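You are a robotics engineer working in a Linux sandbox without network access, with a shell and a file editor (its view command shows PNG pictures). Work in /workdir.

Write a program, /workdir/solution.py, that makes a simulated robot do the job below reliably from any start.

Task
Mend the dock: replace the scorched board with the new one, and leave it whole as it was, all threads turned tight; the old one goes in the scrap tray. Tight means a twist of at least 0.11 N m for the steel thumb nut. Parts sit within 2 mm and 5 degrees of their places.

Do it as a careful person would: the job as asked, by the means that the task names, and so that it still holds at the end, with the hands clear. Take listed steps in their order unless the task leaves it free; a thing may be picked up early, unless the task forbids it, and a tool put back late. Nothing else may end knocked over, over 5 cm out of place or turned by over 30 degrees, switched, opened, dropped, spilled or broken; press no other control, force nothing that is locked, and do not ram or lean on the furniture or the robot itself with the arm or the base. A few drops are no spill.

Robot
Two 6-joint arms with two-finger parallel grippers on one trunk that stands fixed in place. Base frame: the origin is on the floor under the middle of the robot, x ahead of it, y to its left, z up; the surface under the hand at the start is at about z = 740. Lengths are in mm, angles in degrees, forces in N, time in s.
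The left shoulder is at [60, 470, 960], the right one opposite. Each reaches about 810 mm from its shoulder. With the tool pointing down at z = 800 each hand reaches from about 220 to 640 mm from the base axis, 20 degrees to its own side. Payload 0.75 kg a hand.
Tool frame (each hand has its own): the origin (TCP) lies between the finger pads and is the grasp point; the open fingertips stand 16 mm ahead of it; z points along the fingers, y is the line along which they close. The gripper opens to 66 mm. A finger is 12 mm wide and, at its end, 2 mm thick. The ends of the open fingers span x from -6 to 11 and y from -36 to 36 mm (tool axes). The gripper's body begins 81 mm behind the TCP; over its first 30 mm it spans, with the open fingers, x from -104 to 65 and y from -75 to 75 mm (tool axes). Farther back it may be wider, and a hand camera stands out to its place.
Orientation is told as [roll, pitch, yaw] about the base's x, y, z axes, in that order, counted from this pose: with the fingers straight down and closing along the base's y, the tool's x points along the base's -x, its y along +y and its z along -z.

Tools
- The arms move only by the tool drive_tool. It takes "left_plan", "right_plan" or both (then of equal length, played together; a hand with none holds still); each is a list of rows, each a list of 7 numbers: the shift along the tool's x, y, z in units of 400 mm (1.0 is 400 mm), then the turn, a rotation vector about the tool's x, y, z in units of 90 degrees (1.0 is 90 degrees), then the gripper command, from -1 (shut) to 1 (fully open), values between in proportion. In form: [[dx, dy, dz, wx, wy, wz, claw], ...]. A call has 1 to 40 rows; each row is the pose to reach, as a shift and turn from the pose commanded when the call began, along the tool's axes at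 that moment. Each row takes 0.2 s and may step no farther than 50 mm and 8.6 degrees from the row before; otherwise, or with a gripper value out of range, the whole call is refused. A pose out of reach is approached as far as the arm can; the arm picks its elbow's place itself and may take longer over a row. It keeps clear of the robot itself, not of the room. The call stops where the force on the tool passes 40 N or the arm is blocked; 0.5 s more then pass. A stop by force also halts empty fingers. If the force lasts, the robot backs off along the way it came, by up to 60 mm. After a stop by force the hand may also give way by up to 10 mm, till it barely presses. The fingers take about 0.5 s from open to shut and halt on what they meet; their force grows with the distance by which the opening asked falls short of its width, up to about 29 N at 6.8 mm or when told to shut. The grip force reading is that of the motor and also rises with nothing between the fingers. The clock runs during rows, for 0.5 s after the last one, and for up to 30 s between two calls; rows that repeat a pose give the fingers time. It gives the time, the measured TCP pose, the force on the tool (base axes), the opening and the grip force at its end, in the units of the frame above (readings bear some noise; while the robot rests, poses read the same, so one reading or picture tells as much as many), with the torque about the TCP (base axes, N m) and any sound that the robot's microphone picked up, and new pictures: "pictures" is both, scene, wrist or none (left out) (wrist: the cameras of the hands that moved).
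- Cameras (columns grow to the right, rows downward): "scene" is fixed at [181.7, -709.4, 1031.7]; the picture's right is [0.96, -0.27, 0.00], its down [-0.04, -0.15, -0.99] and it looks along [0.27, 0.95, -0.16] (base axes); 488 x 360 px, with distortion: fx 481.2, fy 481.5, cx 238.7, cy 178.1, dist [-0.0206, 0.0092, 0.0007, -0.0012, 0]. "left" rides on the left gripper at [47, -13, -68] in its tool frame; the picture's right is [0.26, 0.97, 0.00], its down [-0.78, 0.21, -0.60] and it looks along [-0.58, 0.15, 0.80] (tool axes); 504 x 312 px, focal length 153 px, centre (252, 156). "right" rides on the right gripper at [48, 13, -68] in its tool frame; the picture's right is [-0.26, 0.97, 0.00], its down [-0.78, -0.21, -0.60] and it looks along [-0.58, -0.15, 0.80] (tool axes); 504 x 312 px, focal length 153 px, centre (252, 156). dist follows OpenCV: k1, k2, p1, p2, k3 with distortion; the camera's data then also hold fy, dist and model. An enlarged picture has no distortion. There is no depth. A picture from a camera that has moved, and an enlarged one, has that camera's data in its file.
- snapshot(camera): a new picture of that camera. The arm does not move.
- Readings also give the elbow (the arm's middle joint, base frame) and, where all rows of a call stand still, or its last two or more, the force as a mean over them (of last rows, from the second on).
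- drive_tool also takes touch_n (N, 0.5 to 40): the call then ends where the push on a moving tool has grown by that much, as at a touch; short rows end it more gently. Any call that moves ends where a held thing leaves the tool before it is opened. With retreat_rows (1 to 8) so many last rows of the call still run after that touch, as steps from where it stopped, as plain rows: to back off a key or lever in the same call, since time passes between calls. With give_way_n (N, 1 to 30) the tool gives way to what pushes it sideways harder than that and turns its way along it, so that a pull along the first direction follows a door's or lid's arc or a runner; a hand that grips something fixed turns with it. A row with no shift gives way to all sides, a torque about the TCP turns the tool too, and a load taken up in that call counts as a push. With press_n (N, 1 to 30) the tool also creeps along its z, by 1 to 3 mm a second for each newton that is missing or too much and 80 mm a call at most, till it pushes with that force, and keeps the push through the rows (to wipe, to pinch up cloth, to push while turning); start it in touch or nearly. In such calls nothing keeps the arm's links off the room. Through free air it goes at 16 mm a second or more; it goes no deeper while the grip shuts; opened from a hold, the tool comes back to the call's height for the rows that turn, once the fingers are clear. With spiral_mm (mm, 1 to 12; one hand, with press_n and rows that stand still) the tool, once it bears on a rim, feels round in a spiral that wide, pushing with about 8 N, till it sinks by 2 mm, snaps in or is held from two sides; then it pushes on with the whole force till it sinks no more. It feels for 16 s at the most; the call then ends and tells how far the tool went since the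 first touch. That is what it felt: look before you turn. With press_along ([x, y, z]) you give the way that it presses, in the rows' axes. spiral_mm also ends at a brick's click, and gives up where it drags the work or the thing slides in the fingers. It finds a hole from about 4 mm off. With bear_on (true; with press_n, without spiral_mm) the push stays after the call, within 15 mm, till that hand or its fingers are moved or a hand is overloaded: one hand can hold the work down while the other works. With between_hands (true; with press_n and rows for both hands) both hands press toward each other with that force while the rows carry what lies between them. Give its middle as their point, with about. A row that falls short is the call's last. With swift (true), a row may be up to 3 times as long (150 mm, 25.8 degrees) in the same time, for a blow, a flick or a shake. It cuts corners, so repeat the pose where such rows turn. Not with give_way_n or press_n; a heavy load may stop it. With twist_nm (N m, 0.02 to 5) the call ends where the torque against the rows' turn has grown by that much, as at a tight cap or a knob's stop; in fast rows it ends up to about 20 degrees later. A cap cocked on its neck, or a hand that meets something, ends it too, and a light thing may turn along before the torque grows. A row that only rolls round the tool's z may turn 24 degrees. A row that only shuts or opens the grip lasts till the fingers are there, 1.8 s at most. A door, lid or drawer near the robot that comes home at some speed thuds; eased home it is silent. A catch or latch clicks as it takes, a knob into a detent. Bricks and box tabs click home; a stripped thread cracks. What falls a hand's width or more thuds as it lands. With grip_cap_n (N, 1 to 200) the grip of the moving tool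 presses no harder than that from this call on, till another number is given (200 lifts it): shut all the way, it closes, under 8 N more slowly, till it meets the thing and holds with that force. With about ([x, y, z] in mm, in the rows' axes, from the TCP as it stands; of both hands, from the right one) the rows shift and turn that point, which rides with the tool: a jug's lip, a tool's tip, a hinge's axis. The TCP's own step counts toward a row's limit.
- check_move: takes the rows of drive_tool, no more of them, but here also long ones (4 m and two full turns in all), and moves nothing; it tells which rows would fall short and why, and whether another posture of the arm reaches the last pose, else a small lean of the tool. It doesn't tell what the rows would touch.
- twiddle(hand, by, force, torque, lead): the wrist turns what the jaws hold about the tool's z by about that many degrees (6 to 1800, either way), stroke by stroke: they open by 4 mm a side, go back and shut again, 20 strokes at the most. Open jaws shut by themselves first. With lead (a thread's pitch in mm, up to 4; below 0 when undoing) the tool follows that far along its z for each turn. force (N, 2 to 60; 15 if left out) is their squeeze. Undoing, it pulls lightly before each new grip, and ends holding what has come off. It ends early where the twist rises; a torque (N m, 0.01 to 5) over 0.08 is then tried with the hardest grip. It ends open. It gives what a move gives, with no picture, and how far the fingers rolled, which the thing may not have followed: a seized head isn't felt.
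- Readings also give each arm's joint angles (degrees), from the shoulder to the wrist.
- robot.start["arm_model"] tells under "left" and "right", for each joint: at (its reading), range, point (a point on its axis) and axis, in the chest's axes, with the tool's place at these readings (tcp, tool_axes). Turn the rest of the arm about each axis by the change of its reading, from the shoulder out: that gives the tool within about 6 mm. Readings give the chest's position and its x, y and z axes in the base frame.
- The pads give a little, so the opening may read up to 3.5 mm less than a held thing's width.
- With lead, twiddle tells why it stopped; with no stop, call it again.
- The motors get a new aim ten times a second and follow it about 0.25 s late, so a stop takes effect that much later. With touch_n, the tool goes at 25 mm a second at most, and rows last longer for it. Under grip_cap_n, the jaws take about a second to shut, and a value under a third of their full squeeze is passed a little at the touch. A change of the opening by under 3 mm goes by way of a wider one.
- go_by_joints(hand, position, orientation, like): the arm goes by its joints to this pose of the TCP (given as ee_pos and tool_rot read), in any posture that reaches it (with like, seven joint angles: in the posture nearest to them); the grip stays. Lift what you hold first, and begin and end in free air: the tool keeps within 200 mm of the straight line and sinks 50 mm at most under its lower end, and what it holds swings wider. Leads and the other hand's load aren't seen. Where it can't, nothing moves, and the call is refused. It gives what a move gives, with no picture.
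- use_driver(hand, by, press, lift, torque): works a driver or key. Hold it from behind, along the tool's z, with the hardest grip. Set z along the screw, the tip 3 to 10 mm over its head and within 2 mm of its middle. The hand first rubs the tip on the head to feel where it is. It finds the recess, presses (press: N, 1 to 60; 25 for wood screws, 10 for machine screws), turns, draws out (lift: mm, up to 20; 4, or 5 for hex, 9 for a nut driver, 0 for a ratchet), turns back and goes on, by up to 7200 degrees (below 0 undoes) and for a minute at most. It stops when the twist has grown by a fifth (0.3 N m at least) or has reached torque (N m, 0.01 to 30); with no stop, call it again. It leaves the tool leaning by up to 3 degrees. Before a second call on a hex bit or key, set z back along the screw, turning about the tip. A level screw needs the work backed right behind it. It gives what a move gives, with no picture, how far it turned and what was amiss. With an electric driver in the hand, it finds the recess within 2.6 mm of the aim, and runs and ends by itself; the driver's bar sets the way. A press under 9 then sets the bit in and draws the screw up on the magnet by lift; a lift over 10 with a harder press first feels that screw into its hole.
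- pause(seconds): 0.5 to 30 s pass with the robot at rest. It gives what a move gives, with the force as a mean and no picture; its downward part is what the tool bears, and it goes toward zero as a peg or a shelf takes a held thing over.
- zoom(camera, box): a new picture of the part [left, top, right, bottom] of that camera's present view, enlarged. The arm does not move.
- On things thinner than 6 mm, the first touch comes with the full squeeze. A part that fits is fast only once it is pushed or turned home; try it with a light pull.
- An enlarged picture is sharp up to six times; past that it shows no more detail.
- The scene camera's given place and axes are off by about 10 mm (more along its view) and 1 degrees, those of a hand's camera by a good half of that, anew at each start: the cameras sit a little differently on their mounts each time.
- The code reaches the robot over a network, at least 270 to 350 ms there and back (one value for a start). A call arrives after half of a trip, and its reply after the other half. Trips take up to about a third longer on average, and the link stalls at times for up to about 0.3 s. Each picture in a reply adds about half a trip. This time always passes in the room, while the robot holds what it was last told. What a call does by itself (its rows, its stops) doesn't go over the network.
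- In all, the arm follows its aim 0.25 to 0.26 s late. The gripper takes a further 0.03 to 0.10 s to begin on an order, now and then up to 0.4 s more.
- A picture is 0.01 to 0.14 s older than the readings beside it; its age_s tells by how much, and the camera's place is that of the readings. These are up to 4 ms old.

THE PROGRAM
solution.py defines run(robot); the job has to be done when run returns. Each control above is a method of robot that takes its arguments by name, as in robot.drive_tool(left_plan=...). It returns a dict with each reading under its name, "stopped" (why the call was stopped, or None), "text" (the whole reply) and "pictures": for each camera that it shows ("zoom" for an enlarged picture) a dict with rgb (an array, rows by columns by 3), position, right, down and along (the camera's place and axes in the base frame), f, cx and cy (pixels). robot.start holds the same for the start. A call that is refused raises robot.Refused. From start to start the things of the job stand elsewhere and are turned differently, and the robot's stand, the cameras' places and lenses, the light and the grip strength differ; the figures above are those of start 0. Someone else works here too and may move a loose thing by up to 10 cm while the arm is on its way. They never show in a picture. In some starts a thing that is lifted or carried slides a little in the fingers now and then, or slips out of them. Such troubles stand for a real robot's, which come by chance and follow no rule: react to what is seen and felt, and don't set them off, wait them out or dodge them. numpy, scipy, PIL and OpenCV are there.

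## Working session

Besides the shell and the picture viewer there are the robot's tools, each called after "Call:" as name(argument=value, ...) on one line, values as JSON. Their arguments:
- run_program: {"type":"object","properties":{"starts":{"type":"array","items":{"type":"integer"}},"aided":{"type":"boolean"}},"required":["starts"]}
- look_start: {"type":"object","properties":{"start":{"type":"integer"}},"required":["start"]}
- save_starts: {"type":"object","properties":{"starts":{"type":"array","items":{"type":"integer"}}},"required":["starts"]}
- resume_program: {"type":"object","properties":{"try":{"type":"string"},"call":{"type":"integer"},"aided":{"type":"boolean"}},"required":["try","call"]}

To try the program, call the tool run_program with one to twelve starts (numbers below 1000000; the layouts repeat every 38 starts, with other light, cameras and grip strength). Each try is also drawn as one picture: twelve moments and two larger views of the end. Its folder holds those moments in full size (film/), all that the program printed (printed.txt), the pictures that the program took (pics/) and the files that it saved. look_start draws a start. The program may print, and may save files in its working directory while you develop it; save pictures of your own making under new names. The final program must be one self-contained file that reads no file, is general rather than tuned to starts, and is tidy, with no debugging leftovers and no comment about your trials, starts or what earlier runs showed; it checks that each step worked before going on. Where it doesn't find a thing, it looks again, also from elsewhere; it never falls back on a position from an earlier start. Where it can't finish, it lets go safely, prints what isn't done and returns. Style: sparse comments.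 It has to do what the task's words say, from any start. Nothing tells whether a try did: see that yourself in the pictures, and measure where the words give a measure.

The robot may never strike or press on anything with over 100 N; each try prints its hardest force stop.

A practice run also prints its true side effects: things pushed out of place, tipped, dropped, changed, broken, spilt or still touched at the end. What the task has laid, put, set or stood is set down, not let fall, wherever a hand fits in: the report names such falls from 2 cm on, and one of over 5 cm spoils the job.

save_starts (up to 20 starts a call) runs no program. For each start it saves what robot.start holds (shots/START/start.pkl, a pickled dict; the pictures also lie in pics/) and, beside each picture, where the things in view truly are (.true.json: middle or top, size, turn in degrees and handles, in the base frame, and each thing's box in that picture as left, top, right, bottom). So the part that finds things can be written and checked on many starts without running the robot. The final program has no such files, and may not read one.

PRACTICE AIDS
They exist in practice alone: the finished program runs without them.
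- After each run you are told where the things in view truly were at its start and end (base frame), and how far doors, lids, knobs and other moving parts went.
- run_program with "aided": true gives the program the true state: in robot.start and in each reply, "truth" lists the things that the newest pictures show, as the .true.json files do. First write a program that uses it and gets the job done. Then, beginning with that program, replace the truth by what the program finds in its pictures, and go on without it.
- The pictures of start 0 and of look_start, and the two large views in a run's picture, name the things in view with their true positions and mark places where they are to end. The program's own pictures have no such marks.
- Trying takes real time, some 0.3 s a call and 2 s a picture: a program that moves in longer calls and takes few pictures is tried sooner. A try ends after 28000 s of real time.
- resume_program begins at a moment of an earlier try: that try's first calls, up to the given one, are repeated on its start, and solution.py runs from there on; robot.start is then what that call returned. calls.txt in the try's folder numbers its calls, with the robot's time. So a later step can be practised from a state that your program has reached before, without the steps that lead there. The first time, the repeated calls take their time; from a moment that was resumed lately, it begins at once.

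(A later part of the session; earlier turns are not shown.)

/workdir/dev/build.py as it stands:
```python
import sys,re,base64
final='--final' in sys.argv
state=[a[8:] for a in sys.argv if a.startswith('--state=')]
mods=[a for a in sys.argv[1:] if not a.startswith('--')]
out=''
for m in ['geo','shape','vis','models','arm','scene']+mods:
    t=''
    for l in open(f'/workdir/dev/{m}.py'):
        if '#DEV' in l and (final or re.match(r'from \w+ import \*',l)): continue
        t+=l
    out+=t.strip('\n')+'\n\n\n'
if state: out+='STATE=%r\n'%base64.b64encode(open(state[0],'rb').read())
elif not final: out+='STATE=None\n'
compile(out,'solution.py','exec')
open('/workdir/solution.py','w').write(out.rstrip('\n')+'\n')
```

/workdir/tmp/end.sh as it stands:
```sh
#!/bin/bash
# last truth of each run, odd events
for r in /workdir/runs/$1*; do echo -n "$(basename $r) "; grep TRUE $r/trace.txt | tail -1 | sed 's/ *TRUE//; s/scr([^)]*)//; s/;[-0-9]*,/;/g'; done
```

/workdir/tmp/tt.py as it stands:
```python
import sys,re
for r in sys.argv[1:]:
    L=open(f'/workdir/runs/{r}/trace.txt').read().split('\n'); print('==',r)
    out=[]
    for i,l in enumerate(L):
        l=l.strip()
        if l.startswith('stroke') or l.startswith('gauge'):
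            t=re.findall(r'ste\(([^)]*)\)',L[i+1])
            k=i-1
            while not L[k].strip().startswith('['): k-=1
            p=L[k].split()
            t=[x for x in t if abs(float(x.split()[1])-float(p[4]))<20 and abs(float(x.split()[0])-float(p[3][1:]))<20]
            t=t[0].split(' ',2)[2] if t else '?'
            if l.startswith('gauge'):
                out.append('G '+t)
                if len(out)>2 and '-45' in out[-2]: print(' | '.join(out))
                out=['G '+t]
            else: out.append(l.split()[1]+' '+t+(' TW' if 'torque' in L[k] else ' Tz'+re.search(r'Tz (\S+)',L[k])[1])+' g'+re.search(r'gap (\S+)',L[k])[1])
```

View /workdir/tmp/a.png

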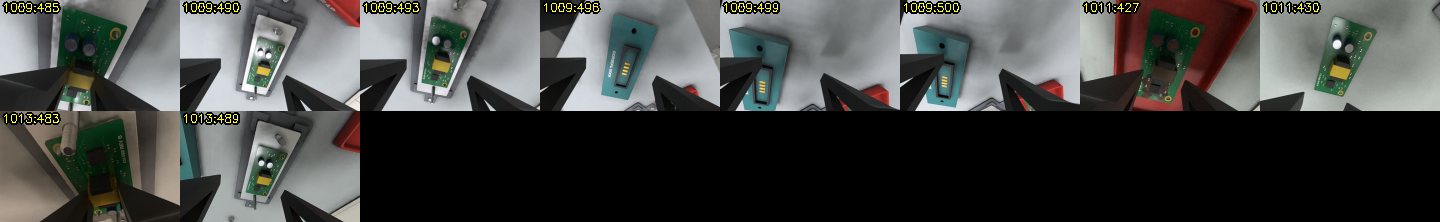

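Call:
run_program(starts=[330,331,332,333,334,335,336,337,338,339,340,341], aided=true)

```text
start 330: the program ran to its end; ended at 1260 s after 832 calls; force stops 0; side effects: none; picture: runs/066_start330/film.png
truly, at the start (base frame, mm): new board middle [287.0, 184.0, 748.0], turned 105.0 degrees; dock cover middle [380.0, 45.0, 768.0], turned -90.0 degrees; steel thumb nut middle [380.0, 100.0, 784.0], turned -90.0 degrees; steel thumb nut middle [380.0, -5.0, 784.0], turned -90.0 degrees; scrap tray top [496.0, 158.0, 744.0], turned -84.0 degrees; dock base middle [380.0, 45.0, 766.0], turned -90.0 degrees; scrap tray middle [496.0, 158.0, 750.0], turned -84.0 degrees; dock leaflet middle [677.0, 35.0, 873.0], turned -85.0 degrees
truly, at the end (base frame, mm): new board middle [380.0, 44.0, 765.0], turned -91.0 degrees; dock cover middle [379.0, 45.0, 768.0], turned -90.0 degrees; steel thumb nut middle [381.0, 100.0, 784.0], turned -78.0 degrees; steel thumb nut middle [379.0, -5.0, 784.0], turned -86.0 degrees; scorched board middle [494.0, 158.0, 752.0], turned -84.0 degrees; scrap tray top [496.0, 158.0, 744.0], turned -84.0 degrees; middle frame middle [490.0, -480.0, 751.0], turned -92.0 degrees; scrap tray middle [496.0, 158.0, 750.0], turned -84.0 degrees; screen unit middle [620.0, -490.0, 746.0], turned -88.0 degrees; back shell middle [495.0, -700.0, 763.0], turned -90.0 degrees; dock base middle [380.0, 45.0, 766.0], turned -91.0 degrees
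Trying again: the new board was not where it had been.
A thumb nut is down and has borne 0.21 N m.
A thumb nut is down and has borne 0.21 N m.

start 331: the program ran to its end; ended at 1168 s after 778 calls; force stops 0; side effects: none; picture: runs/066_start331/film.png
truly, at the start (base frame, mm): new board middle [336.0, -56.0, 748.0], turned -68.0 degrees; dock cover middle [380.0, 145.0, 768.0], turned -90.0 degrees; steel thumb nut middle [380.0, 200.0, 784.0], turned -90.0 degrees; steel thumb nut middle [380.0, 95.0, 784.0], turned -90.0 degrees; scrap tray top [397.0, 295.0, 744.0], turned 153.0 degrees; scrap tray middle [397.0, 295.0, 750.0], turned 153.0 degrees; dock base middle [380.0, 145.0, 766.0], turned -90.0 degrees; dock leaflet middle [670.0, 139.0, 873.0], turned -88.0 degrees; middle frame middle [490.0, -380.0, 751.0], turned -92.0 degrees
truly, at the end (base frame, mm): new board middle [380.0, 145.0, 765.0], turned -90.0 degrees; dock cover middle [380.0, 145.0, 768.0], turned -90.0 degrees; steel thumb nut middle [380.0, 200.0, 784.0], turned -67.0 degrees; steel thumb nut middle [380.0, 95.0, 784.0], turned -75.0 degrees; scorched board middle [397.0, 294.0, 752.0], turned -27.0 degrees; scrap tray top [397.0, 294.0, 744.0], turned 153.0 degrees; scrap tray middle [397.0, 294.0, 750.0], turned 153.0 degrees; middle frame middle [490.0, -380.0, 751.0], turned -92.0 degrees; dock base middle [380.0, 145.0, 766.0], turned -90.0 degrees; back shell middle [495.0, -600.0, 763.0], turned -90.0 degrees; screen unit middle [620.0, -390.0, 746.0], turned -88.0 degrees
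A thumb nut is down and has borne 0.21 N m.
A thumb nut is down and has borne 0.13 N m.

start 332: the program ran to its end; ended at 1403 s after 924 calls; force stops 0; side effects: none; picture: runs/066_start332/film.png
truly, at the start (base frame, mm): new board middle [370.0, -113.0, 748.0], turned -116.0 degrees; dock cover middle [480.0, 95.0, 768.0], turned -90.0 degrees; steel thumb nut middle [480.0, 150.0, 784.0], turned -90.0 degrees; steel thumb nut middle [480.0, 45.0, 784.0], turned -90.0 degrees; scrap tray top [588.0, 205.0, 744.0], turned -86.0 degrees; dock base middle [480.0, 95.0, 766.0], turned -90.0 degrees; scrap tray middle [588.0, 205.0, 750.0], turned -86.0 degrees
truly, at the end (base frame, mm): new board middle [481.0, 95.0, 765.0], turned -90.0 degrees; dock cover middle [480.0, 95.0, 768.0], turned -90.0 degrees; steel thumb nut middle [481.0, 150.0, 784.0], turned -65.0 degrees; steel thumb nut middle [480.0, 45.0, 784.0], turned -7.0 degrees; scorched board middle [590.0, 206.0, 752.0], turned -87.0 degrees; scrap tray top [588.0, 205.0, 744.0], turned -86.0 degrees; middle frame middle [590.0, -430.0, 751.0], turned -92.0 degrees; dock base middle [480.0, 95.0, 766.0], turned -90.0 degrees; scrap tray middle [588.0, 205.0, 750.0], turned -86.0 degrees
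A thumb nut is down and has borne 0.13 N m.
A thumb nut is down and has borne 0.13 N m.

start 333: the program ran to its end; ended at 1368 s after 875 calls; force stops 0; side effects: none; picture: runs/066_start333/film.png
truly, at the start (base frame, mm): new board middle [466.0, -72.0, 748.0], turned 69.0 degrees; dock cover middle [430.0, 95.0, 768.0], turned -90.0 degrees; steel thumb nut middle [430.0, 150.0, 784.0], turned -90.0 degrees; steel thumb nut middle [430.0, 45.0, 784.0], turned -90.0 degrees; scrap tray top [536.0, 231.0, 744.0], turned -76.0 degrees; dock base middle [430.0, 95.0, 766.0], turned -90.0 degrees; scrap tray middle [536.0, 231.0, 750.0], turned -76.0 degrees
truly, at the end (base frame, mm): new board middle [430.0, 95.0, 765.0], turned -91.0 degrees; dock cover middle [430.0, 94.0, 768.0], turned -91.0 degrees; steel thumb nut middle [431.0, 150.0, 784.0], turned -78.0 degrees; steel thumb nut middle [430.0, 45.0, 784.0], turned -79.0 degrees; scorched board middle [536.0, 230.0, 752.0], turned -76.0 degrees; scrap tray top [536.0, 231.0, 744.0], turned -76.0 degrees; middle frame middle [540.0, -430.0, 751.0], turned -92.0 degrees; scrap tray middle [536.0, 231.0, 750.0], turned -76.0 degrees; dock base middle [430.0, 95.0, 766.0], turned -91.0 degrees; back shell middle [545.0, -650.0, 763.0], turned -90.0 degrees
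A thumb nut is down and has borne 0.13 N m.
A thumb nut is down and has borne 0.21 N m.

start 334: the program ran to its end; ended at 1263 s after 810 calls; force stops 0; side effects: none; picture: runs/066_start334/film.png
truly, at the start (base frame, mm): new board middle [298.0, 9.0, 748.0], turned 144.0 degrees; dock cover middle [430.0, 95.0, 768.0], turned -90.0 degrees; steel thumb nut middle [430.0, 150.0, 784.0], turned -90.0 degrees; steel thumb nut middle [430.0, 45.0, 784.0], turned -90.0 degrees; scrap tray top [578.0, 234.0, 744.0], turned -76.0 degrees; dock base middle [430.0, 95.0, 766.0], turned -90.0 degrees; scrap tray middle [578.0, 234.0, 750.0], turned -76.0 degrees
truly, at the end (base frame, mm): dock cover middle [430.0, 94.0, 768.0], turned -90.0 degrees; steel thumb nut middle [431.0, 150.0, 784.0], turned -67.0 degrees; steel thumb nut middle [430.0, 45.0, 784.0], turned -82.0 degrees; scorched board middle [577.0, 235.0, 752.0], turned -77.0 degrees; scrap tray top [578.0, 234.0, 744.0], turned -76.0 degrees; middle frame middle [540.0, -430.0, 751.0], turned -92.0 degrees; dock base middle [430.0, 95.0, 766.0], turned -91.0 degrees; scrap tray middle [578.0, 234.0, 750.0], turned -76.0 degrees; back shell middle [545.0, -650.0, 763.0], turned -90.0 degrees
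Trying again: the left arm fell short (stopped in row 8 (left hand): the held thing left the tool; the commanded pose is now the measured one).
A thumb nut is down and has borne 0.21 N m.
A thumb nut is down and has borne 0.13 N m.

start 335: the program ran to its end; ended at 1426 s after 889 calls; force stops 0; side effects: none; picture: runs/066_start335/film.png
truly, at the start (base frame, mm): new board middle [359.0, -13.0, 748.0], turned 113.0 degrees; dock cover middle [480.0, 45.0, 768.0], turned -90.0 degrees; steel thumb nut middle [480.0, 100.0, 784.0], turned -90.0 degrees; steel thumb nut middle [480.0, -5.0, 784.0], turned -90.0 degrees; scrap tray top [589.0, 198.0, 744.0], turned -85.0 degrees; dock base middle [480.0, 45.0, 766.0], turned -90.0 degrees; scrap tray middle [589.0, 198.0, 750.0], turned -85.0 degrees
truly, at the end (base frame, mm): new board middle [480.0, 45.0, 765.0], turned -90.0 degrees; dock cover middle [479.0, 44.0, 768.0], turned -90.0 degrees; steel thumb nut middle [480.0, 99.0, 784.0], turned -70.0 degrees; steel thumb nut middle [479.0, -6.0, 784.0], turned -67.0 degrees; scorched board middle [591.0, 199.0, 752.0], turned -85.0 degrees; scrap tray top [589.0, 197.0, 744.0], turned -85.0 degrees; middle frame middle [590.0, -480.0, 751.0], turned -92.0 degrees; scrap tray middle [589.0, 197.0, 750.0], turned -85.0 degrees
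Trying again: the fingers met something beside the thumb nut.
A thumb nut is down and has borne 0.13 N m.
A thumb nut is down and has borne 0.13 N m.

start 336: the program ran to its end; ended at 1322 s after 842 calls; force stops 0; side effects: none; picture: runs/066_start336/film.png
truly, at the start (base frame, mm): new board middle [338.0, -74.0, 748.0], turned 99.0 degrees; dock cover middle [380.0, 95.0, 768.0], turned -90.0 degrees; steel thumb nut middle [380.0, 150.0, 784.0], turned -90.0 degrees; steel thumb nut middle [380.0, 45.0, 784.0], turned -90.0 degrees; scrap tray top [328.0, 252.0, 744.0], turned -158.0 degrees; scrap tray middle [328.0, 252.0, 750.0], turned -158.0 degrees; dock base middle [380.0, 95.0, 766.0], turned -90.0 degrees; dock leaflet middle [622.0, 3.0, 873.0], turned -82.0 degrees
truly, at the end (base frame, mm): dock cover middle [380.0, 95.0, 768.0], turned -90.0 degrees; steel thumb nut middle [380.0, 150.0, 784.0], turned -72.0 degrees; steel thumb nut middle [380.0, 45.0, 784.0], turned -61.0 degrees; scorched board middle [328.0, 252.0, 752.0], turned 22.0 degrees; scrap tray top [328.0, 252.0, 744.0], turned -158.0 degrees; scrap tray middle [328.0, 252.0, 750.0], turned -158.0 degrees; middle frame middle [490.0, -430.0, 751.0], turned -92.0 degrees; dock base middle [380.0, 95.0, 766.0], turned -90.0 degrees; back shell middle [495.0, -650.0, 763.0], turned -90.0 degrees; screen unit middle [620.0, -440.0, 746.0], turned -88.0 degrees
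A thumb nut is down and has borne 0.13 N m.
A thumb nut is down and has borne 0.13 N m.

start 337: the program ran to its end; ended at 1152 s after 786 calls; force stops 0; side effects: none; picture: runs/066_start337/film.png
truly, at the start (base frame, mm): new board middle [282.0, -4.0, 748.0], turned -21.0 degrees; dock cover middle [380.0, 145.0, 768.0], turned -90.0 degrees; steel thumb nut middle [380.0, 200.0, 784.0], turned -90.0 degrees; steel thumb nut middle [380.0, 95.0, 784.0], turned -90.0 degrees; scrap tray top [492.0, 271.0, 744.0], turned -73.0 degrees; scrap tray middle [492.0, 271.0, 750.0], turned -73.0 degrees; dock base middle [380.0, 145.0, 766.0], turned -90.0 degrees; dock leaflet middle [691.0, 11.0, 873.0], turned -82.0 degrees
truly, at the end (base frame, mm): dock cover middle [379.0, 145.0, 768.0], turned -90.0 degrees; steel thumb nut middle [380.0, 200.0, 784.0], turned -71.0 degrees; steel thumb nut middle [380.0, 95.0, 784.0], turned -78.0 degrees; scrap tray top [492.0, 271.0, 744.0], turned -73.0 degrees; middle frame middle [490.0, -380.0, 751.0], turned -92.0 degrees; scrap tray middle [492.0, 271.0, 750.0], turned -73.0 degrees; dock base middle [380.0, 145.0, 766.0], turned -90.0 degrees; back shell middle [495.0, -600.0, 763.0], turned -90.0 degrees; screen unit middle [620.0, -390.0, 746.0], turned -88.0 degrees
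Trying again: the new board was not where it had been.
A thumb nut is down and has borne 0.21 N m.
A thumb nut is down and has borne 0.21 N m.

start 338: the program ran to its end; ended at 1333 s after 866 calls; force stops 0; side effects: none; picture: runs/066_start338/film.png
truly, at the start (base frame, mm): new board middle [384.0, -70.0, 748.0], turned 88.0 degrees; dock cover middle [480.0, 45.0, 768.0], turned -90.0 degrees; steel thumb nut middle [480.0, 100.0, 784.0], turned -90.0 degrees; steel thumb nut middle [480.0, -5.0, 784.0], turned -90.0 degrees; scrap tray top [612.0, 167.0, 744.0], turned -94.0 degrees; dock base middle [480.0, 45.0, 766.0], turned -90.0 degrees; scrap tray middle [612.0, 167.0, 750.0], turned -94.0 degrees
truly, at the end (base frame, mm): new board middle [480.0, 46.0, 765.0], turned -91.0 degrees; dock cover middle [480.0, 45.0, 768.0], turned -90.0 degrees; steel thumb nut middle [480.0, 100.0, 784.0], turned -74.0 degrees; steel thumb nut middle [480.0, -5.0, 784.0], turned -72.0 degrees; scorched board middle [610.0, 167.0, 752.0], turned -83.0 degrees; scrap tray top [612.0, 167.0, 744.0], turned -94.0 degrees; middle frame middle [590.0, -480.0, 751.0], turned -92.0 degrees
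A thumb nut is down and has borne 0.13 N m.
A thumb nut is down and has borne 0.21 N m.

start 339: the program ran to its end; ended at 1240 s after 810 calls; force stops 0; side effects: none; picture: runs/066_start339/film.png
truly, at the start (base frame, mm): new board middle [332.0, -1.0, 748.0], turned 29.0 degrees; dock cover middle [480.0, 45.0, 768.0], turned -90.0 degrees; steel thumb nut middle [480.0, 100.0, 784.0], turned -90.0 degrees; steel thumb nut middle [480.0, -5.0, 784.0], turned -90.0 degrees; scrap tray top [358.0, 168.0, 744.0], turned -53.0 degrees; scrap tray middle [358.0, 168.0, 750.0], turned -53.0 degrees; dock base middle [480.0, 45.0, 766.0], turned -90.0 degrees; dock leaflet middle [696.0, 17.0, 873.0], turned -75.0 degrees; middle frame middle [590.0, -480.0, 751.0], turned -92.0 degrees
truly, at the end (base frame, mm): new board middle [480.0, 45.0, 765.0], turned -90.0 degrees; dock cover middle [479.0, 44.0, 768.0], turned -90.0 degrees; steel thumb nut middle [480.0, 100.0, 784.0], turned -71.0 degrees; steel thumb nut middle [480.0, -5.0, 784.0], turned -86.0 degrees; scorched board middle [357.0, 169.0, 752.0], turned -53.0 degrees; scrap tray top [358.0, 168.0, 744.0], turned -53.0 degrees; scrap tray middle [358.0, 168.0, 750.0], turned -53.0 degrees; middle frame middle [590.0, -480.0, 751.0], turned -92.0 degrees
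A thumb nut is down and has borne 0.21 N m.
A thumb nut is down and has borne 0.13 N m.

start 340: the program ran to its end; ended at 1196 s after 784 calls; force stops 0; side effects: none; picture: runs/066_start340/film.png
truly, at the start (base frame, mm): new board middle [316.0, -125.0, 748.0], turned -168.0 degrees; dock cover middle [330.0, 95.0, 768.0], turned -90.0 degrees; steel thumb nut middle [330.0, 150.0, 784.0], turned -90.0 degrees; steel thumb nut middle [330.0, 45.0, 784.0], turned -90.0 degrees; scrap tray top [439.0, 197.0, 744.0], turned -76.0 degrees; scrap tray middle [439.0, 197.0, 750.0], turned -76.0 degrees; dock base middle [330.0, 95.0, 766.0], turned -90.0 degrees; dock leaflet middle [657.0, 48.0, 873.0], turned -79.0 degrees
truly, at the end (base frame, mm): new board middle [330.0, 96.0, 765.0], turned -91.0 degrees; dock cover middle [329.0, 94.0, 768.0], turned -91.0 degrees; steel thumb nut middle [331.0, 150.0, 784.0], turned -78.0 degrees; steel thumb nut middle [329.0, 45.0, 784.0], turned -89.0 degrees; scorched board middle [439.0, 196.0, 752.0], turned -77.0 degrees; scrap tray top [439.0, 197.0, 744.0], turned -76.0 degrees; middle frame middle [440.0, -430.0, 751.0], turned -92.0 degrees; scrap tray middle [439.0, 197.0, 750.0], turned -76.0 degrees; screen unit middle [570.0, -440.0, 746.0], turned -88.0 degrees; back shell middle [445.0, -650.0, 763.0], turned -90.0 degrees; dock base middle [330.0, 95.0, 766.0], turned -91.0 degrees
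A thumb nut is down and has borne 0.21 N m.
A thumb nut is down and has borne 0.21 N m.

start 341: the program ran to its end; ended at 1269 s after 828 calls; force stops 0; side effects: none; picture: runs/066_start341/film.png
truly, at the start (base frame, mm): new board middle [494.0, -192.0, 748.0], turned -104.0 degrees; dock cover middle [430.0, -55.0, 768.0], turned -90.0 degrees; steel thumb nut middle [430.0, 0.0, 784.0], turned -90.0 degrees; steel thumb nut middle [430.0, -105.0, 784.0], turned -90.0 degrees; scrap tray top [461.0, 89.0, 748.0], turned 23.0 degrees; scrap tray middle [461.0, 90.0, 754.0], turned 23.0 degrees; dock base middle [430.0, -55.0, 766.0], turned -90.0 degrees
truly, at the end (base frame, mm): new board middle [430.0, -54.0, 765.0], turned -89.0 degrees; dock cover middle [430.0, -55.0, 768.0], turned -91.0 degrees; steel thumb nut middle [430.0, 0.0, 784.0], turned -87.0 degrees; steel thumb nut middle [430.0, -105.0, 784.0], turned -77.0 degrees; scorched board middle [460.0, 89.0, 756.0], turned 23.0 degrees; scrap tray top [461.0, 89.0, 748.0], turned 23.0 degrees; middle frame middle [540.0, -580.0, 751.0], turned -92.0 degrees; scrap tray middle [461.0, 90.0, 754.0], turned 23.0 degrees; dock base middle [430.0, -55.0, 766.0], turned -90.0 degrees
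A thumb nut is down and has borne 0.13 N m.
A thumb nut is down and has borne 0.13 N m.
```

```bash
cd /workdir; ls; wc -l tmp/final_v2.py; cd dev; python3 build.py job --final; cd ..; cmp solution.py tmp/final_v2.py && echo same; tmp/end.sh 066 2>&1 | tail -40
```

```text
dev
pics
runs
shots
solution.py
start0
tmp
1740 tmp/final_v2.py
same
066_start330  new(380 44 765;0) cov(379 45 768;0) ste(381 100 784;0) ste(379 -5 784;0) bas(380 45 766;0) 
066_start331  new(380 145 765;0) cov(380 145 768;0) ste(380 200 784;0) ste(380 95 784;0) bas(380 145 766;0) 
066_start332  new(481 95 765;0) cov(480 95 768;0) ste(481 150 784;0) ste(480 45 784;0) bas(480 95 766;0) 
066_start333  new(430 95 765;0) cov(430 94 768;0) ste(431 150 784;0) ste(430 45 784;0) bas(430 95 766;0) 
066_start334  new(430 94 765;0) cov(430 94 768;0) ste(431 150 784;0) ste(430 45 784;0) bas(430 95 766;0) 
066_start335  new(480 45 765;0) cov(479 44 768;0) ste(480 99 784;0) ste(479 -6 784;0) bas(480 44 766;0) 
066_start336  new(380 95 765;0) cov(380 95 768;0) ste(380 150 784;0) ste(380 45 784;0) bas(380 95 766;0) 
066_start337  new(380 146 765;0) cov(379 145 768;0) ste(380 200 784;0) ste(380 95 784;0) bas(380 145 766;0) 
066_start338  new(480 46 765;0) cov(480 45 768;0) ste(480 100 784;0) ste(480 -5 784;0) bas(480 45 766;0) 
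066_start339  new(480 45 765;0) cov(479 44 768;0) ste(480 100 784;0) ste(480 -5 784;0) bas(480 45 766;0) 
066_start340  new(330 96 765;0) cov(329 94 768;0) ste(331 150 784;0) ste(329 45 784;0) bas(330 95 766;0) 
066_start341  new(430 -54 765;0) cov(430 -55 768;0) ste(430 0 784;0) ste(430 -105 784;0) bas(430 -55 766;0) 
```

```bash
cd /workdir; python3 tmp/tt.py 066_start332 | tail -40
```

```text
== 066_start332
G 784;-35,0 | -45 784;-52,0 TW g12.9 | -45 784;-66,0 Tz0.14 g13.5 | -45 784;-67,0 TW g12.9 | G 784;-67,0
G 784;46,0 | -45 785;4,0 Tz0.12 g12.9 | -45 784;-3,0 TW g12.9 | -45 786;-7,1 Tz-0.04 g13.2 | -45 784;-7,0 TW g12.9 | G 784;-7,0
```

Call:
run_program(starts=[1014,1015,1016,1017,1018,1019,1020,1021,1022,1023,1024,1025])

```text
start 1014: the program ran to its end; ended at 1247 s after 789 calls; force stops 0; side effects: none; picture: runs/067_start1014/film.png
truly, at the start (base frame, mm): new board middle [287.0, 184.0, 748.0], turned 105.0 degrees; dock cover middle [380.0, 45.0, 768.0], turned -90.0 degrees; steel thumb nut middle [380.0, 100.0, 784.0], turned -90.0 degrees; steel thumb nut middle [380.0, -5.0, 784.0], turned -90.0 degrees; scrap tray top [496.0, 158.0, 744.0], turned -84.0 degrees; dock base middle [380.0, 45.0, 766.0], turned -90.0 degrees; scrap tray middle [496.0, 158.0, 750.0], turned -84.0 degrees; dock leaflet middle [677.0, 35.0, 873.0], turned -85.0 degrees
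truly, at the end (base frame, mm): new board middle [380.0, 45.0, 765.0], turned -91.0 degrees; dock cover middle [379.0, 44.0, 768.0], turned -91.0 degrees; steel thumb nut middle [381.0, 100.0, 784.0], turned -66.0 degrees; steel thumb nut middle [380.0, -5.0, 784.0], turned -86.0 degrees; middle frame middle [490.0, -480.0, 751.0], turned -92.0 degrees; scrap tray middle [496.0, 158.0, 750.0], turned -84.0 degrees; screen unit middle [620.0, -490.0, 746.0], turned -88.0 degrees; back shell middle [495.0, -700.0, 763.0], turned -90.0 degrees; dock base middle [380.0, 45.0, 766.0], turned -91.0 degrees
Trying again: the thumb nut was not where it had been.
A thumb nut is down and has borne 0.21 N m.
A thumb nut is down and has borne 0.21 N m.
The dock is mended.

start 1015: the program ran to its end; ended at 1146 s after 761 calls; force stops 0; side effects: none; picture: runs/067_start1015/film.png
truly, at the start (base frame, mm): new board middle [336.0, -56.0, 748.0], turned -68.0 degrees; dock cover middle [380.0, 145.0, 768.0], turned -90.0 degrees; steel thumb nut middle [380.0, 200.0, 784.0], turned -90.0 degrees; steel thumb nut middle [380.0, 95.0, 784.0], turned -90.0 degrees; scrap tray top [397.0, 295.0, 744.0], turned 153.0 degrees; dock base middle [380.0, 145.0, 766.0], turned -90.0 degrees; scrap tray middle [397.0, 295.0, 750.0], turned 153.0 degrees; dock leaflet middle [670.0, 139.0, 873.0], turned -88.0 degrees
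truly, at the end (base frame, mm): dock cover middle [380.0, 145.0, 768.0], turned -91.0 degrees; steel thumb nut middle [380.0, 200.0, 784.0], turned -66.0 degrees; steel thumb nut middle [380.0, 95.0, 784.0], turned -75.0 degrees; scorched board middle [398.0, 295.0, 752.0], turned -27.0 degrees; scrap tray top [397.0, 295.0, 744.0], turned 153.0 degrees; scrap tray middle [397.0, 295.0, 750.0], turned 153.0 degrees; middle frame middle [490.0, -380.0, 751.0], turned -92.0 degrees; dock base middle [380.0, 145.0, 766.0], turned -90.0 degrees; back shell middle [495.0, -600.0, 763.0], turned -90.0 degrees; screen unit middle [620.0, -390.0, 746.0], turned -88.0 degrees
A thumb nut is down and has borne 0.13 N m.
A thumb nut is down and has borne 0.13 N m.
The dock is mended.

start 1016: the program ran to its end; ended at 1370 s after 860 calls; force stops 0; side effects: none; picture: runs/067_start1016/film.png
truly, at the start (base frame, mm): new board middle [370.0, -113.0, 748.0], turned -116.0 degrees; dock cover middle [480.0, 95.0, 768.0], turned -90.0 degrees; steel thumb nut middle [480.0, 150.0, 784.0], turned -90.0 degrees; steel thumb nut middle [480.0, 45.0, 784.0], turned -90.0 degrees; scrap tray top [588.0, 205.0, 744.0], turned -86.0 degrees; dock base middle [480.0, 95.0, 766.0], turned -90.0 degrees; scrap tray middle [588.0, 205.0, 750.0], turned -86.0 degrees
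truly, at the end (base frame, mm): new board middle [481.0, 96.0, 765.0], turned -90.0 degrees; dock cover middle [480.0, 95.0, 768.0], turned -91.0 degrees; steel thumb nut middle [481.0, 150.0, 784.0], turned 26.0 degrees; steel thumb nut middle [480.0, 45.0, 784.0], turned -90.0 degrees; scorched board middle [591.0, 206.0, 752.0], turned -87.0 degrees; scrap tray top [588.0, 205.0, 744.0], turned -86.0 degrees; middle frame middle [590.0, -430.0, 751.0], turned -92.0 degrees; dock base middle [480.0, 95.0, 766.0], turned -90.0 degrees; scrap tray middle [588.0, 205.0, 750.0], turned -86.0 degrees
A thumb nut is down and has borne 0.13 N m.
A thumb nut is down and has borne 0.13 N m.
The dock is mended.

start 1017: the program ran to its end; ended at 1248 s after 794 calls; force stops 0; side effects: none; picture: runs/067_start1017/film.png
truly, at the start (base frame, mm): new board middle [466.0, -72.0, 748.0], turned 69.0 degrees; dock cover middle [430.0, 95.0, 768.0], turned -90.0 degrees; steel thumb nut middle [430.0, 150.0, 784.0], turned -90.0 degrees; steel thumb nut middle [430.0, 45.0, 784.0], turned -90.0 degrees; scrap tray top [536.0, 231.0, 744.0], turned -76.0 degrees; dock base middle [430.0, 95.0, 766.0], turned -90.0 degrees; scrap tray middle [536.0, 231.0, 750.0], turned -76.0 degrees
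truly, at the end (base frame, mm): new board middle [430.0, 94.0, 765.0], turned -90.0 degrees; dock cover middle [430.0, 94.0, 768.0], turned -90.0 degrees; steel thumb nut middle [431.0, 149.0, 784.0], turned -70.0 degrees; steel thumb nut middle [430.0, 44.0, 784.0], turned -76.0 degrees; scorched board middle [536.0, 232.0, 752.0], turned -76.0 degrees; scrap tray top [536.0, 231.0, 744.0], turned -76.0 degrees; middle frame middle [540.0, -430.0, 751.0], turned -92.0 degrees; scrap tray middle [536.0, 231.0, 750.0], turned -76.0 degrees; dock base middle [430.0, 94.0, 766.0], turned -90.0 degrees; back shell middle [545.0, -650.0, 763.0], turned -90.0 degrees
A thumb nut is down and has borne 0.21 N m.
A thumb nut is down and has borne 0.21 N m.
The dock is mended.

start 1018: the program ran to its end; ended at 1253 s after 803 calls; force stops 0; side effects: none; picture: runs/067_start1018/film.png
truly, at the start (base frame, mm): new board middle [298.0, 9.0, 748.0], turned 144.0 degrees; dock cover middle [430.0, 95.0, 768.0], turned -90.0 degrees; steel thumb nut middle [430.0, 150.0, 784.0], turned -90.0 degrees; steel thumb nut middle [430.0, 45.0, 784.0], turned -90.0 degrees; scrap tray top [578.0, 234.0, 744.0], turned -76.0 degrees; scrap tray middle [578.0, 234.0, 750.0], turned -76.0 degrees; dock base middle [430.0, 95.0, 766.0], turned -90.0 degrees; dock leaflet middle [762.0, 86.0, 873.0], turned -85.0 degrees
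truly, at the end (base frame, mm): dock cover middle [430.0, 94.0, 768.0], turned -90.0 degrees; steel thumb nut middle [431.0, 150.0, 784.0], turned -71.0 degrees; steel thumb nut middle [429.0, 45.0, 784.0], turned -75.0 degrees; scorched board middle [577.0, 233.0, 752.0], turned -77.0 degrees; scrap tray top [578.0, 234.0, 744.0], turned -76.0 degrees; middle frame middle [540.0, -430.0, 751.0], turned -92.0 degrees; dock base middle [430.0, 95.0, 766.0], turned -91.0 degrees; scrap tray middle [578.0, 234.0, 750.0], turned -76.0 degrees; back shell middle [545.0, -650.0, 763.0], turned -90.0 degrees
A thumb nut is down and has borne 0.21 N m.
A thumb nut is down and has borne 0.21 N m.
The dock is mended.

start 1019: the program ran to its end; ended at 1261 s after 783 calls; force stops 0; side effects: none; picture: runs/067_start1019/film.png
truly, at the start (base frame, mm): new board middle [359.0, -13.0, 748.0], turned 113.0 degrees; dock cover middle [480.0, 45.0, 768.0], turned -90.0 degrees; steel thumb nut middle [480.0, 100.0, 784.0], turned -90.0 degrees; steel thumb nut middle [480.0, -5.0, 784.0], turned -90.0 degrees; scrap tray top [589.0, 198.0, 744.0], turned -85.0 degrees; scrap tray middle [589.0, 198.0, 750.0], turned -85.0 degrees; dock base middle [480.0, 45.0, 766.0], turned -90.0 degrees
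truly, at the end (base frame, mm): dock cover middle [479.0, 44.0, 768.0], turned -91.0 degrees; steel thumb nut middle [480.0, 100.0, 784.0], turned -66.0 degrees; steel thumb nut middle [479.0, -5.0, 784.0], turned -71.0 degrees; scorched board middle [587.0, 199.0, 752.0], turned -85.0 degrees; scrap tray top [589.0, 197.0, 744.0], turned -85.0 degrees; middle frame middle [590.0, -480.0, 751.0], turned -92.0 degrees; scrap tray middle [589.0, 197.0, 750.0], turned -85.0 degrees
Trying again: the new board was not where it had been.
A thumb nut is down and has borne 0.21 N m.
A thumb nut is down and has borne 0.21 N m.
The dock is mended.

start 1020: the program ran to its end; ended at 1262 s after 782 calls; force stops 0; side effects: none; picture: runs/067_start1020/film.png
truly, at the start (base frame, mm): new board middle [338.0, -74.0, 748.0], turned 99.0 degrees; dock cover middle [380.0, 95.0, 768.0], turned -90.0 degrees; steel thumb nut middle [380.0, 150.0, 784.0], turned -90.0 degrees; steel thumb nut middle [380.0, 45.0, 784.0], turned -90.0 degrees; scrap tray top [328.0, 252.0, 744.0], turned -158.0 degrees; dock base middle [380.0, 95.0, 766.0], turned -90.0 degrees; scrap tray middle [328.0, 252.0, 750.0], turned -158.0 degrees; dock leaflet middle [622.0, 3.0, 873.0], turned -82.0 degrees
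truly, at the end (base frame, mm): dock cover middle [379.0, 94.0, 768.0], turned -91.0 degrees; steel thumb nut middle [381.0, 150.0, 784.0], turned -70.0 degrees; steel thumb nut middle [379.0, 45.0, 784.0], turned -61.0 degrees; scorched board middle [328.0, 252.0, 752.0], turned 22.0 degrees; scrap tray top [328.0, 252.0, 744.0], turned -158.0 degrees; scrap tray middle [328.0, 252.0, 750.0], turned -158.0 degrees; middle frame middle [490.0, -430.0, 751.0], turned -92.0 degrees; dock base middle [380.0, 95.0, 766.0], turned -91.0 degrees; back shell middle [495.0, -650.0, 763.0], turned -90.0 degrees; screen unit middle [620.0, -440.0, 746.0], turned -88.0 degrees
A thumb nut is down and has borne 0.13 N m.
A thumb nut is down and has borne 0.13 N m.
The dock is mended.

start 1021: the program ran to its end; ended at 1197 s after 739 calls; force stops 0; side effects: none; picture: runs/067_start1021/film.png
truly, at the start (base frame, mm): new board middle [282.0, -4.0, 748.0], turned -21.0 degrees; dock cover middle [380.0, 145.0, 768.0], turned -90.0 degrees; steel thumb nut middle [380.0, 200.0, 784.0], turned -90.0 degrees; steel thumb nut middle [380.0, 95.0, 784.0], turned -90.0 degrees; scrap tray top [492.0, 271.0, 744.0], turned -73.0 degrees; dock base middle [380.0, 145.0, 766.0], turned -90.0 degrees; scrap tray middle [492.0, 271.0, 750.0], turned -73.0 degrees; dock leaflet middle [691.0, 11.0, 873.0], turned -82.0 degrees
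truly, at the end (base frame, mm): dock cover middle [380.0, 144.0, 768.0], turned -90.0 degrees; steel thumb nut middle [381.0, 200.0, 784.0], turned -73.0 degrees; steel thumb nut middle [380.0, 95.0, 784.0], turned -82.0 degrees; scorched board middle [492.0, 269.0, 752.0], turned -73.0 degrees; scrap tray top [492.0, 271.0, 744.0], turned -73.0 degrees; middle frame middle [490.0, -380.0, 751.0], turned -92.0 degrees; scrap tray middle [492.0, 271.0, 750.0], turned -73.0 degrees; dock base middle [380.0, 145.0, 766.0], turned -91.0 degrees; back shell middle [495.0, -600.0, 763.0], turned -90.0 degrees; screen unit middle [620.0, -390.0, 746.0], turned -88.0 degrees
Trying again: the new board was not where it had been.
A thumb nut is down and has borne 0.21 N m.
A thumb nut is down and has borne 0.21 N m.
The dock is mended.

start 1022: the program ran to its end; ended at 1375 s after 835 calls; force stops 0; side effects: none; picture: runs/067_start1022/film.png
truly, at the start (base frame, mm): new board middle [384.0, -70.0, 748.0], turned 88.0 degrees; dock cover middle [480.0, 45.0, 768.0], turned -90.0 degrees; steel thumb nut middle [480.0, 100.0, 784.0], turned -90.0 degrees; steel thumb nut middle [480.0, -5.0, 784.0], turned -90.0 degrees; scrap tray top [612.0, 166.0, 744.0], turned -94.0 degrees; dock base middle [480.0, 45.0, 766.0], turned -90.0 degrees; scrap tray middle [612.0, 166.0, 750.0], turned -94.0 degrees
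truly, at the end (base frame, mm): new board middle [480.0, 44.0, 765.0], turned -91.0 degrees; dock cover middle [479.0, 44.0, 768.0], turned -91.0 degrees; steel thumb nut middle [480.0, 100.0, 784.0], turned -69.0 degrees; steel thumb nut middle [479.0, -5.0, 784.0], turned -74.0 degrees; scorched board middle [611.0, 169.0, 752.0], turned -84.0 degrees; scrap tray top [612.0, 166.0, 744.0], turned -94.0 degrees; middle frame middle [590.0, -480.0, 751.0], turned -92.0 degrees
Trying again: the cover does not sit in the fingers.
Trying again: the left arm fell short (stopped in row 1 (left hand): the held thing left the tool; the commanded pose is now the measured one).
Trying again: the left arm fell short (stopped in row 12 (left hand): the held thing left the tool; the commanded pose is now the measured one).
A thumb nut is down and has borne 0.21 N m.
A thumb nut is down and has borne 0.21 N m.
The dock is mended.

start 1023: the program ran to its end; ended at 1225 s after 760 calls; force stops 0; side effects: none; picture: runs/067_start1023/film.png
truly, at the start (base frame, mm): new board middle [332.0, -1.0, 748.0], turned 29.0 degrees; dock cover middle [480.0, 45.0, 768.0], turned -90.0 degrees; steel thumb nut middle [480.0, 100.0, 784.0], turned -90.0 degrees; steel thumb nut middle [480.0, -5.0, 784.0], turned -90.0 degrees; scrap tray top [358.0, 168.0, 744.0], turned -53.0 degrees; scrap tray middle [358.0, 168.0, 750.0], turned -53.0 degrees; dock base middle [480.0, 45.0, 766.0], turned -90.0 degrees; dock leaflet middle [696.0, 17.0, 873.0], turned -75.0 degrees
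truly, at the end (base frame, mm): new board middle [480.0, 45.0, 765.0], turned -90.0 degrees; dock cover middle [479.0, 45.0, 768.0], turned -90.0 degrees; steel thumb nut middle [480.0, 100.0, 784.0], turned -68.0 degrees; steel thumb nut middle [480.0, -5.0, 784.0], turned -76.0 degrees; scorched board middle [358.0, 168.0, 752.0], turned -53.0 degrees; scrap tray top [358.0, 168.0, 744.0], turned -53.0 degrees; scrap tray middle [358.0, 168.0, 750.0], turned -53.0 degrees; middle frame middle [590.0, -480.0, 751.0], turned -92.0 degrees
A thumb nut is down and has borne 0.21 N m.
A thumb nut is down and has borne 0.13 N m.
The dock is mended.

start 1024: the program ran to its end; ended at 1262 s after 773 calls; force stops 0; side effects: none; picture: runs/067_start1024/film.png
truly, at the start (base frame, mm): new board middle [316.0, -125.0, 748.0], turned -168.0 degrees; dock cover middle [330.0, 95.0, 768.0], turned -90.0 degrees; steel thumb nut middle [330.0, 150.0, 784.0], turned -90.0 degrees; steel thumb nut middle [330.0, 45.0, 784.0], turned -90.0 degrees; scrap tray top [439.0, 197.0, 744.0], turned -76.0 degrees; scrap tray middle [439.0, 197.0, 750.0], turned -76.0 degrees; dock base middle [330.0, 95.0, 766.0], turned -90.0 degrees; dock leaflet middle [657.0, 49.0, 873.0], turned -79.0 degrees
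truly, at the end (base frame, mm): new board middle [330.0, 95.0, 765.0], turned -91.0 degrees; dock cover middle [330.0, 95.0, 768.0], turned -91.0 degrees; steel thumb nut middle [331.0, 150.0, 784.0], turned -115.0 degrees; steel thumb nut middle [330.0, 45.0, 784.0], turned -82.0 degrees; scorched board middle [440.0, 195.0, 752.0], turned -77.0 degrees; scrap tray top [439.0, 197.0, 744.0], turned -76.0 degrees; middle frame middle [440.0, -430.0, 751.0], turned -92.0 degrees; scrap tray middle [439.0, 197.0, 750.0], turned -76.0 degrees; screen unit middle [570.0, -440.0, 746.0], turned -88.0 degrees; back shell middle [445.0, -650.0, 763.0], turned -90.0 degrees; dock base middle [330.0, 95.0, 766.0], turned -91.0 degrees
Trying again: the thumb nut was not where it had been.
A thumb nut is down and has borne 0.13 N m.
A thumb nut is down and has borne 0.13 N m.
The dock is mended.

start 1025: the program ran to its end; ended at 1207 s after 769 calls; force stops 0; side effects: none; picture: runs/067_start1025/film.png
truly, at the start (base frame, mm): new board middle [494.0, -192.0, 748.0], turned -104.0 degrees; dock cover middle [430.0, -55.0, 768.0], turned -90.0 degrees; steel thumb nut middle [430.0, 0.0, 784.0], turned -90.0 degrees; steel thumb nut middle [430.0, -105.0, 784.0], turned -90.0 degrees; scrap tray top [461.0, 89.0, 748.0], turned 23.0 degrees; scrap tray middle [461.0, 90.0, 754.0], turned 23.0 degrees; dock base middle [430.0, -55.0, 766.0], turned -90.0 degrees
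truly, at the end (base frame, mm): new board middle [430.0, -55.0, 765.0], turned -91.0 degrees; dock cover middle [430.0, -56.0, 768.0], turned -91.0 degrees; steel thumb nut middle [431.0, 0.0, 784.0], turned -87.0 degrees; steel thumb nut middle [430.0, -105.0, 784.0], turned -74.0 degrees; scorched board middle [464.0, 94.0, 755.0], turned 23.0 degrees; scrap tray top [461.0, 89.0, 748.0], turned 23.0 degrees; middle frame middle [540.0, -580.0, 751.0], turned -92.0 degrees; scrap tray middle [461.0, 90.0, 754.0], turned 23.0 degrees; dock base middle [430.0, -55.0, 766.0], turned -91.0 degrees
A thumb nut is down and has borne 0.13 N m.
A thumb nut is down and has borne 0.13 N m.
The dock is mended.
```

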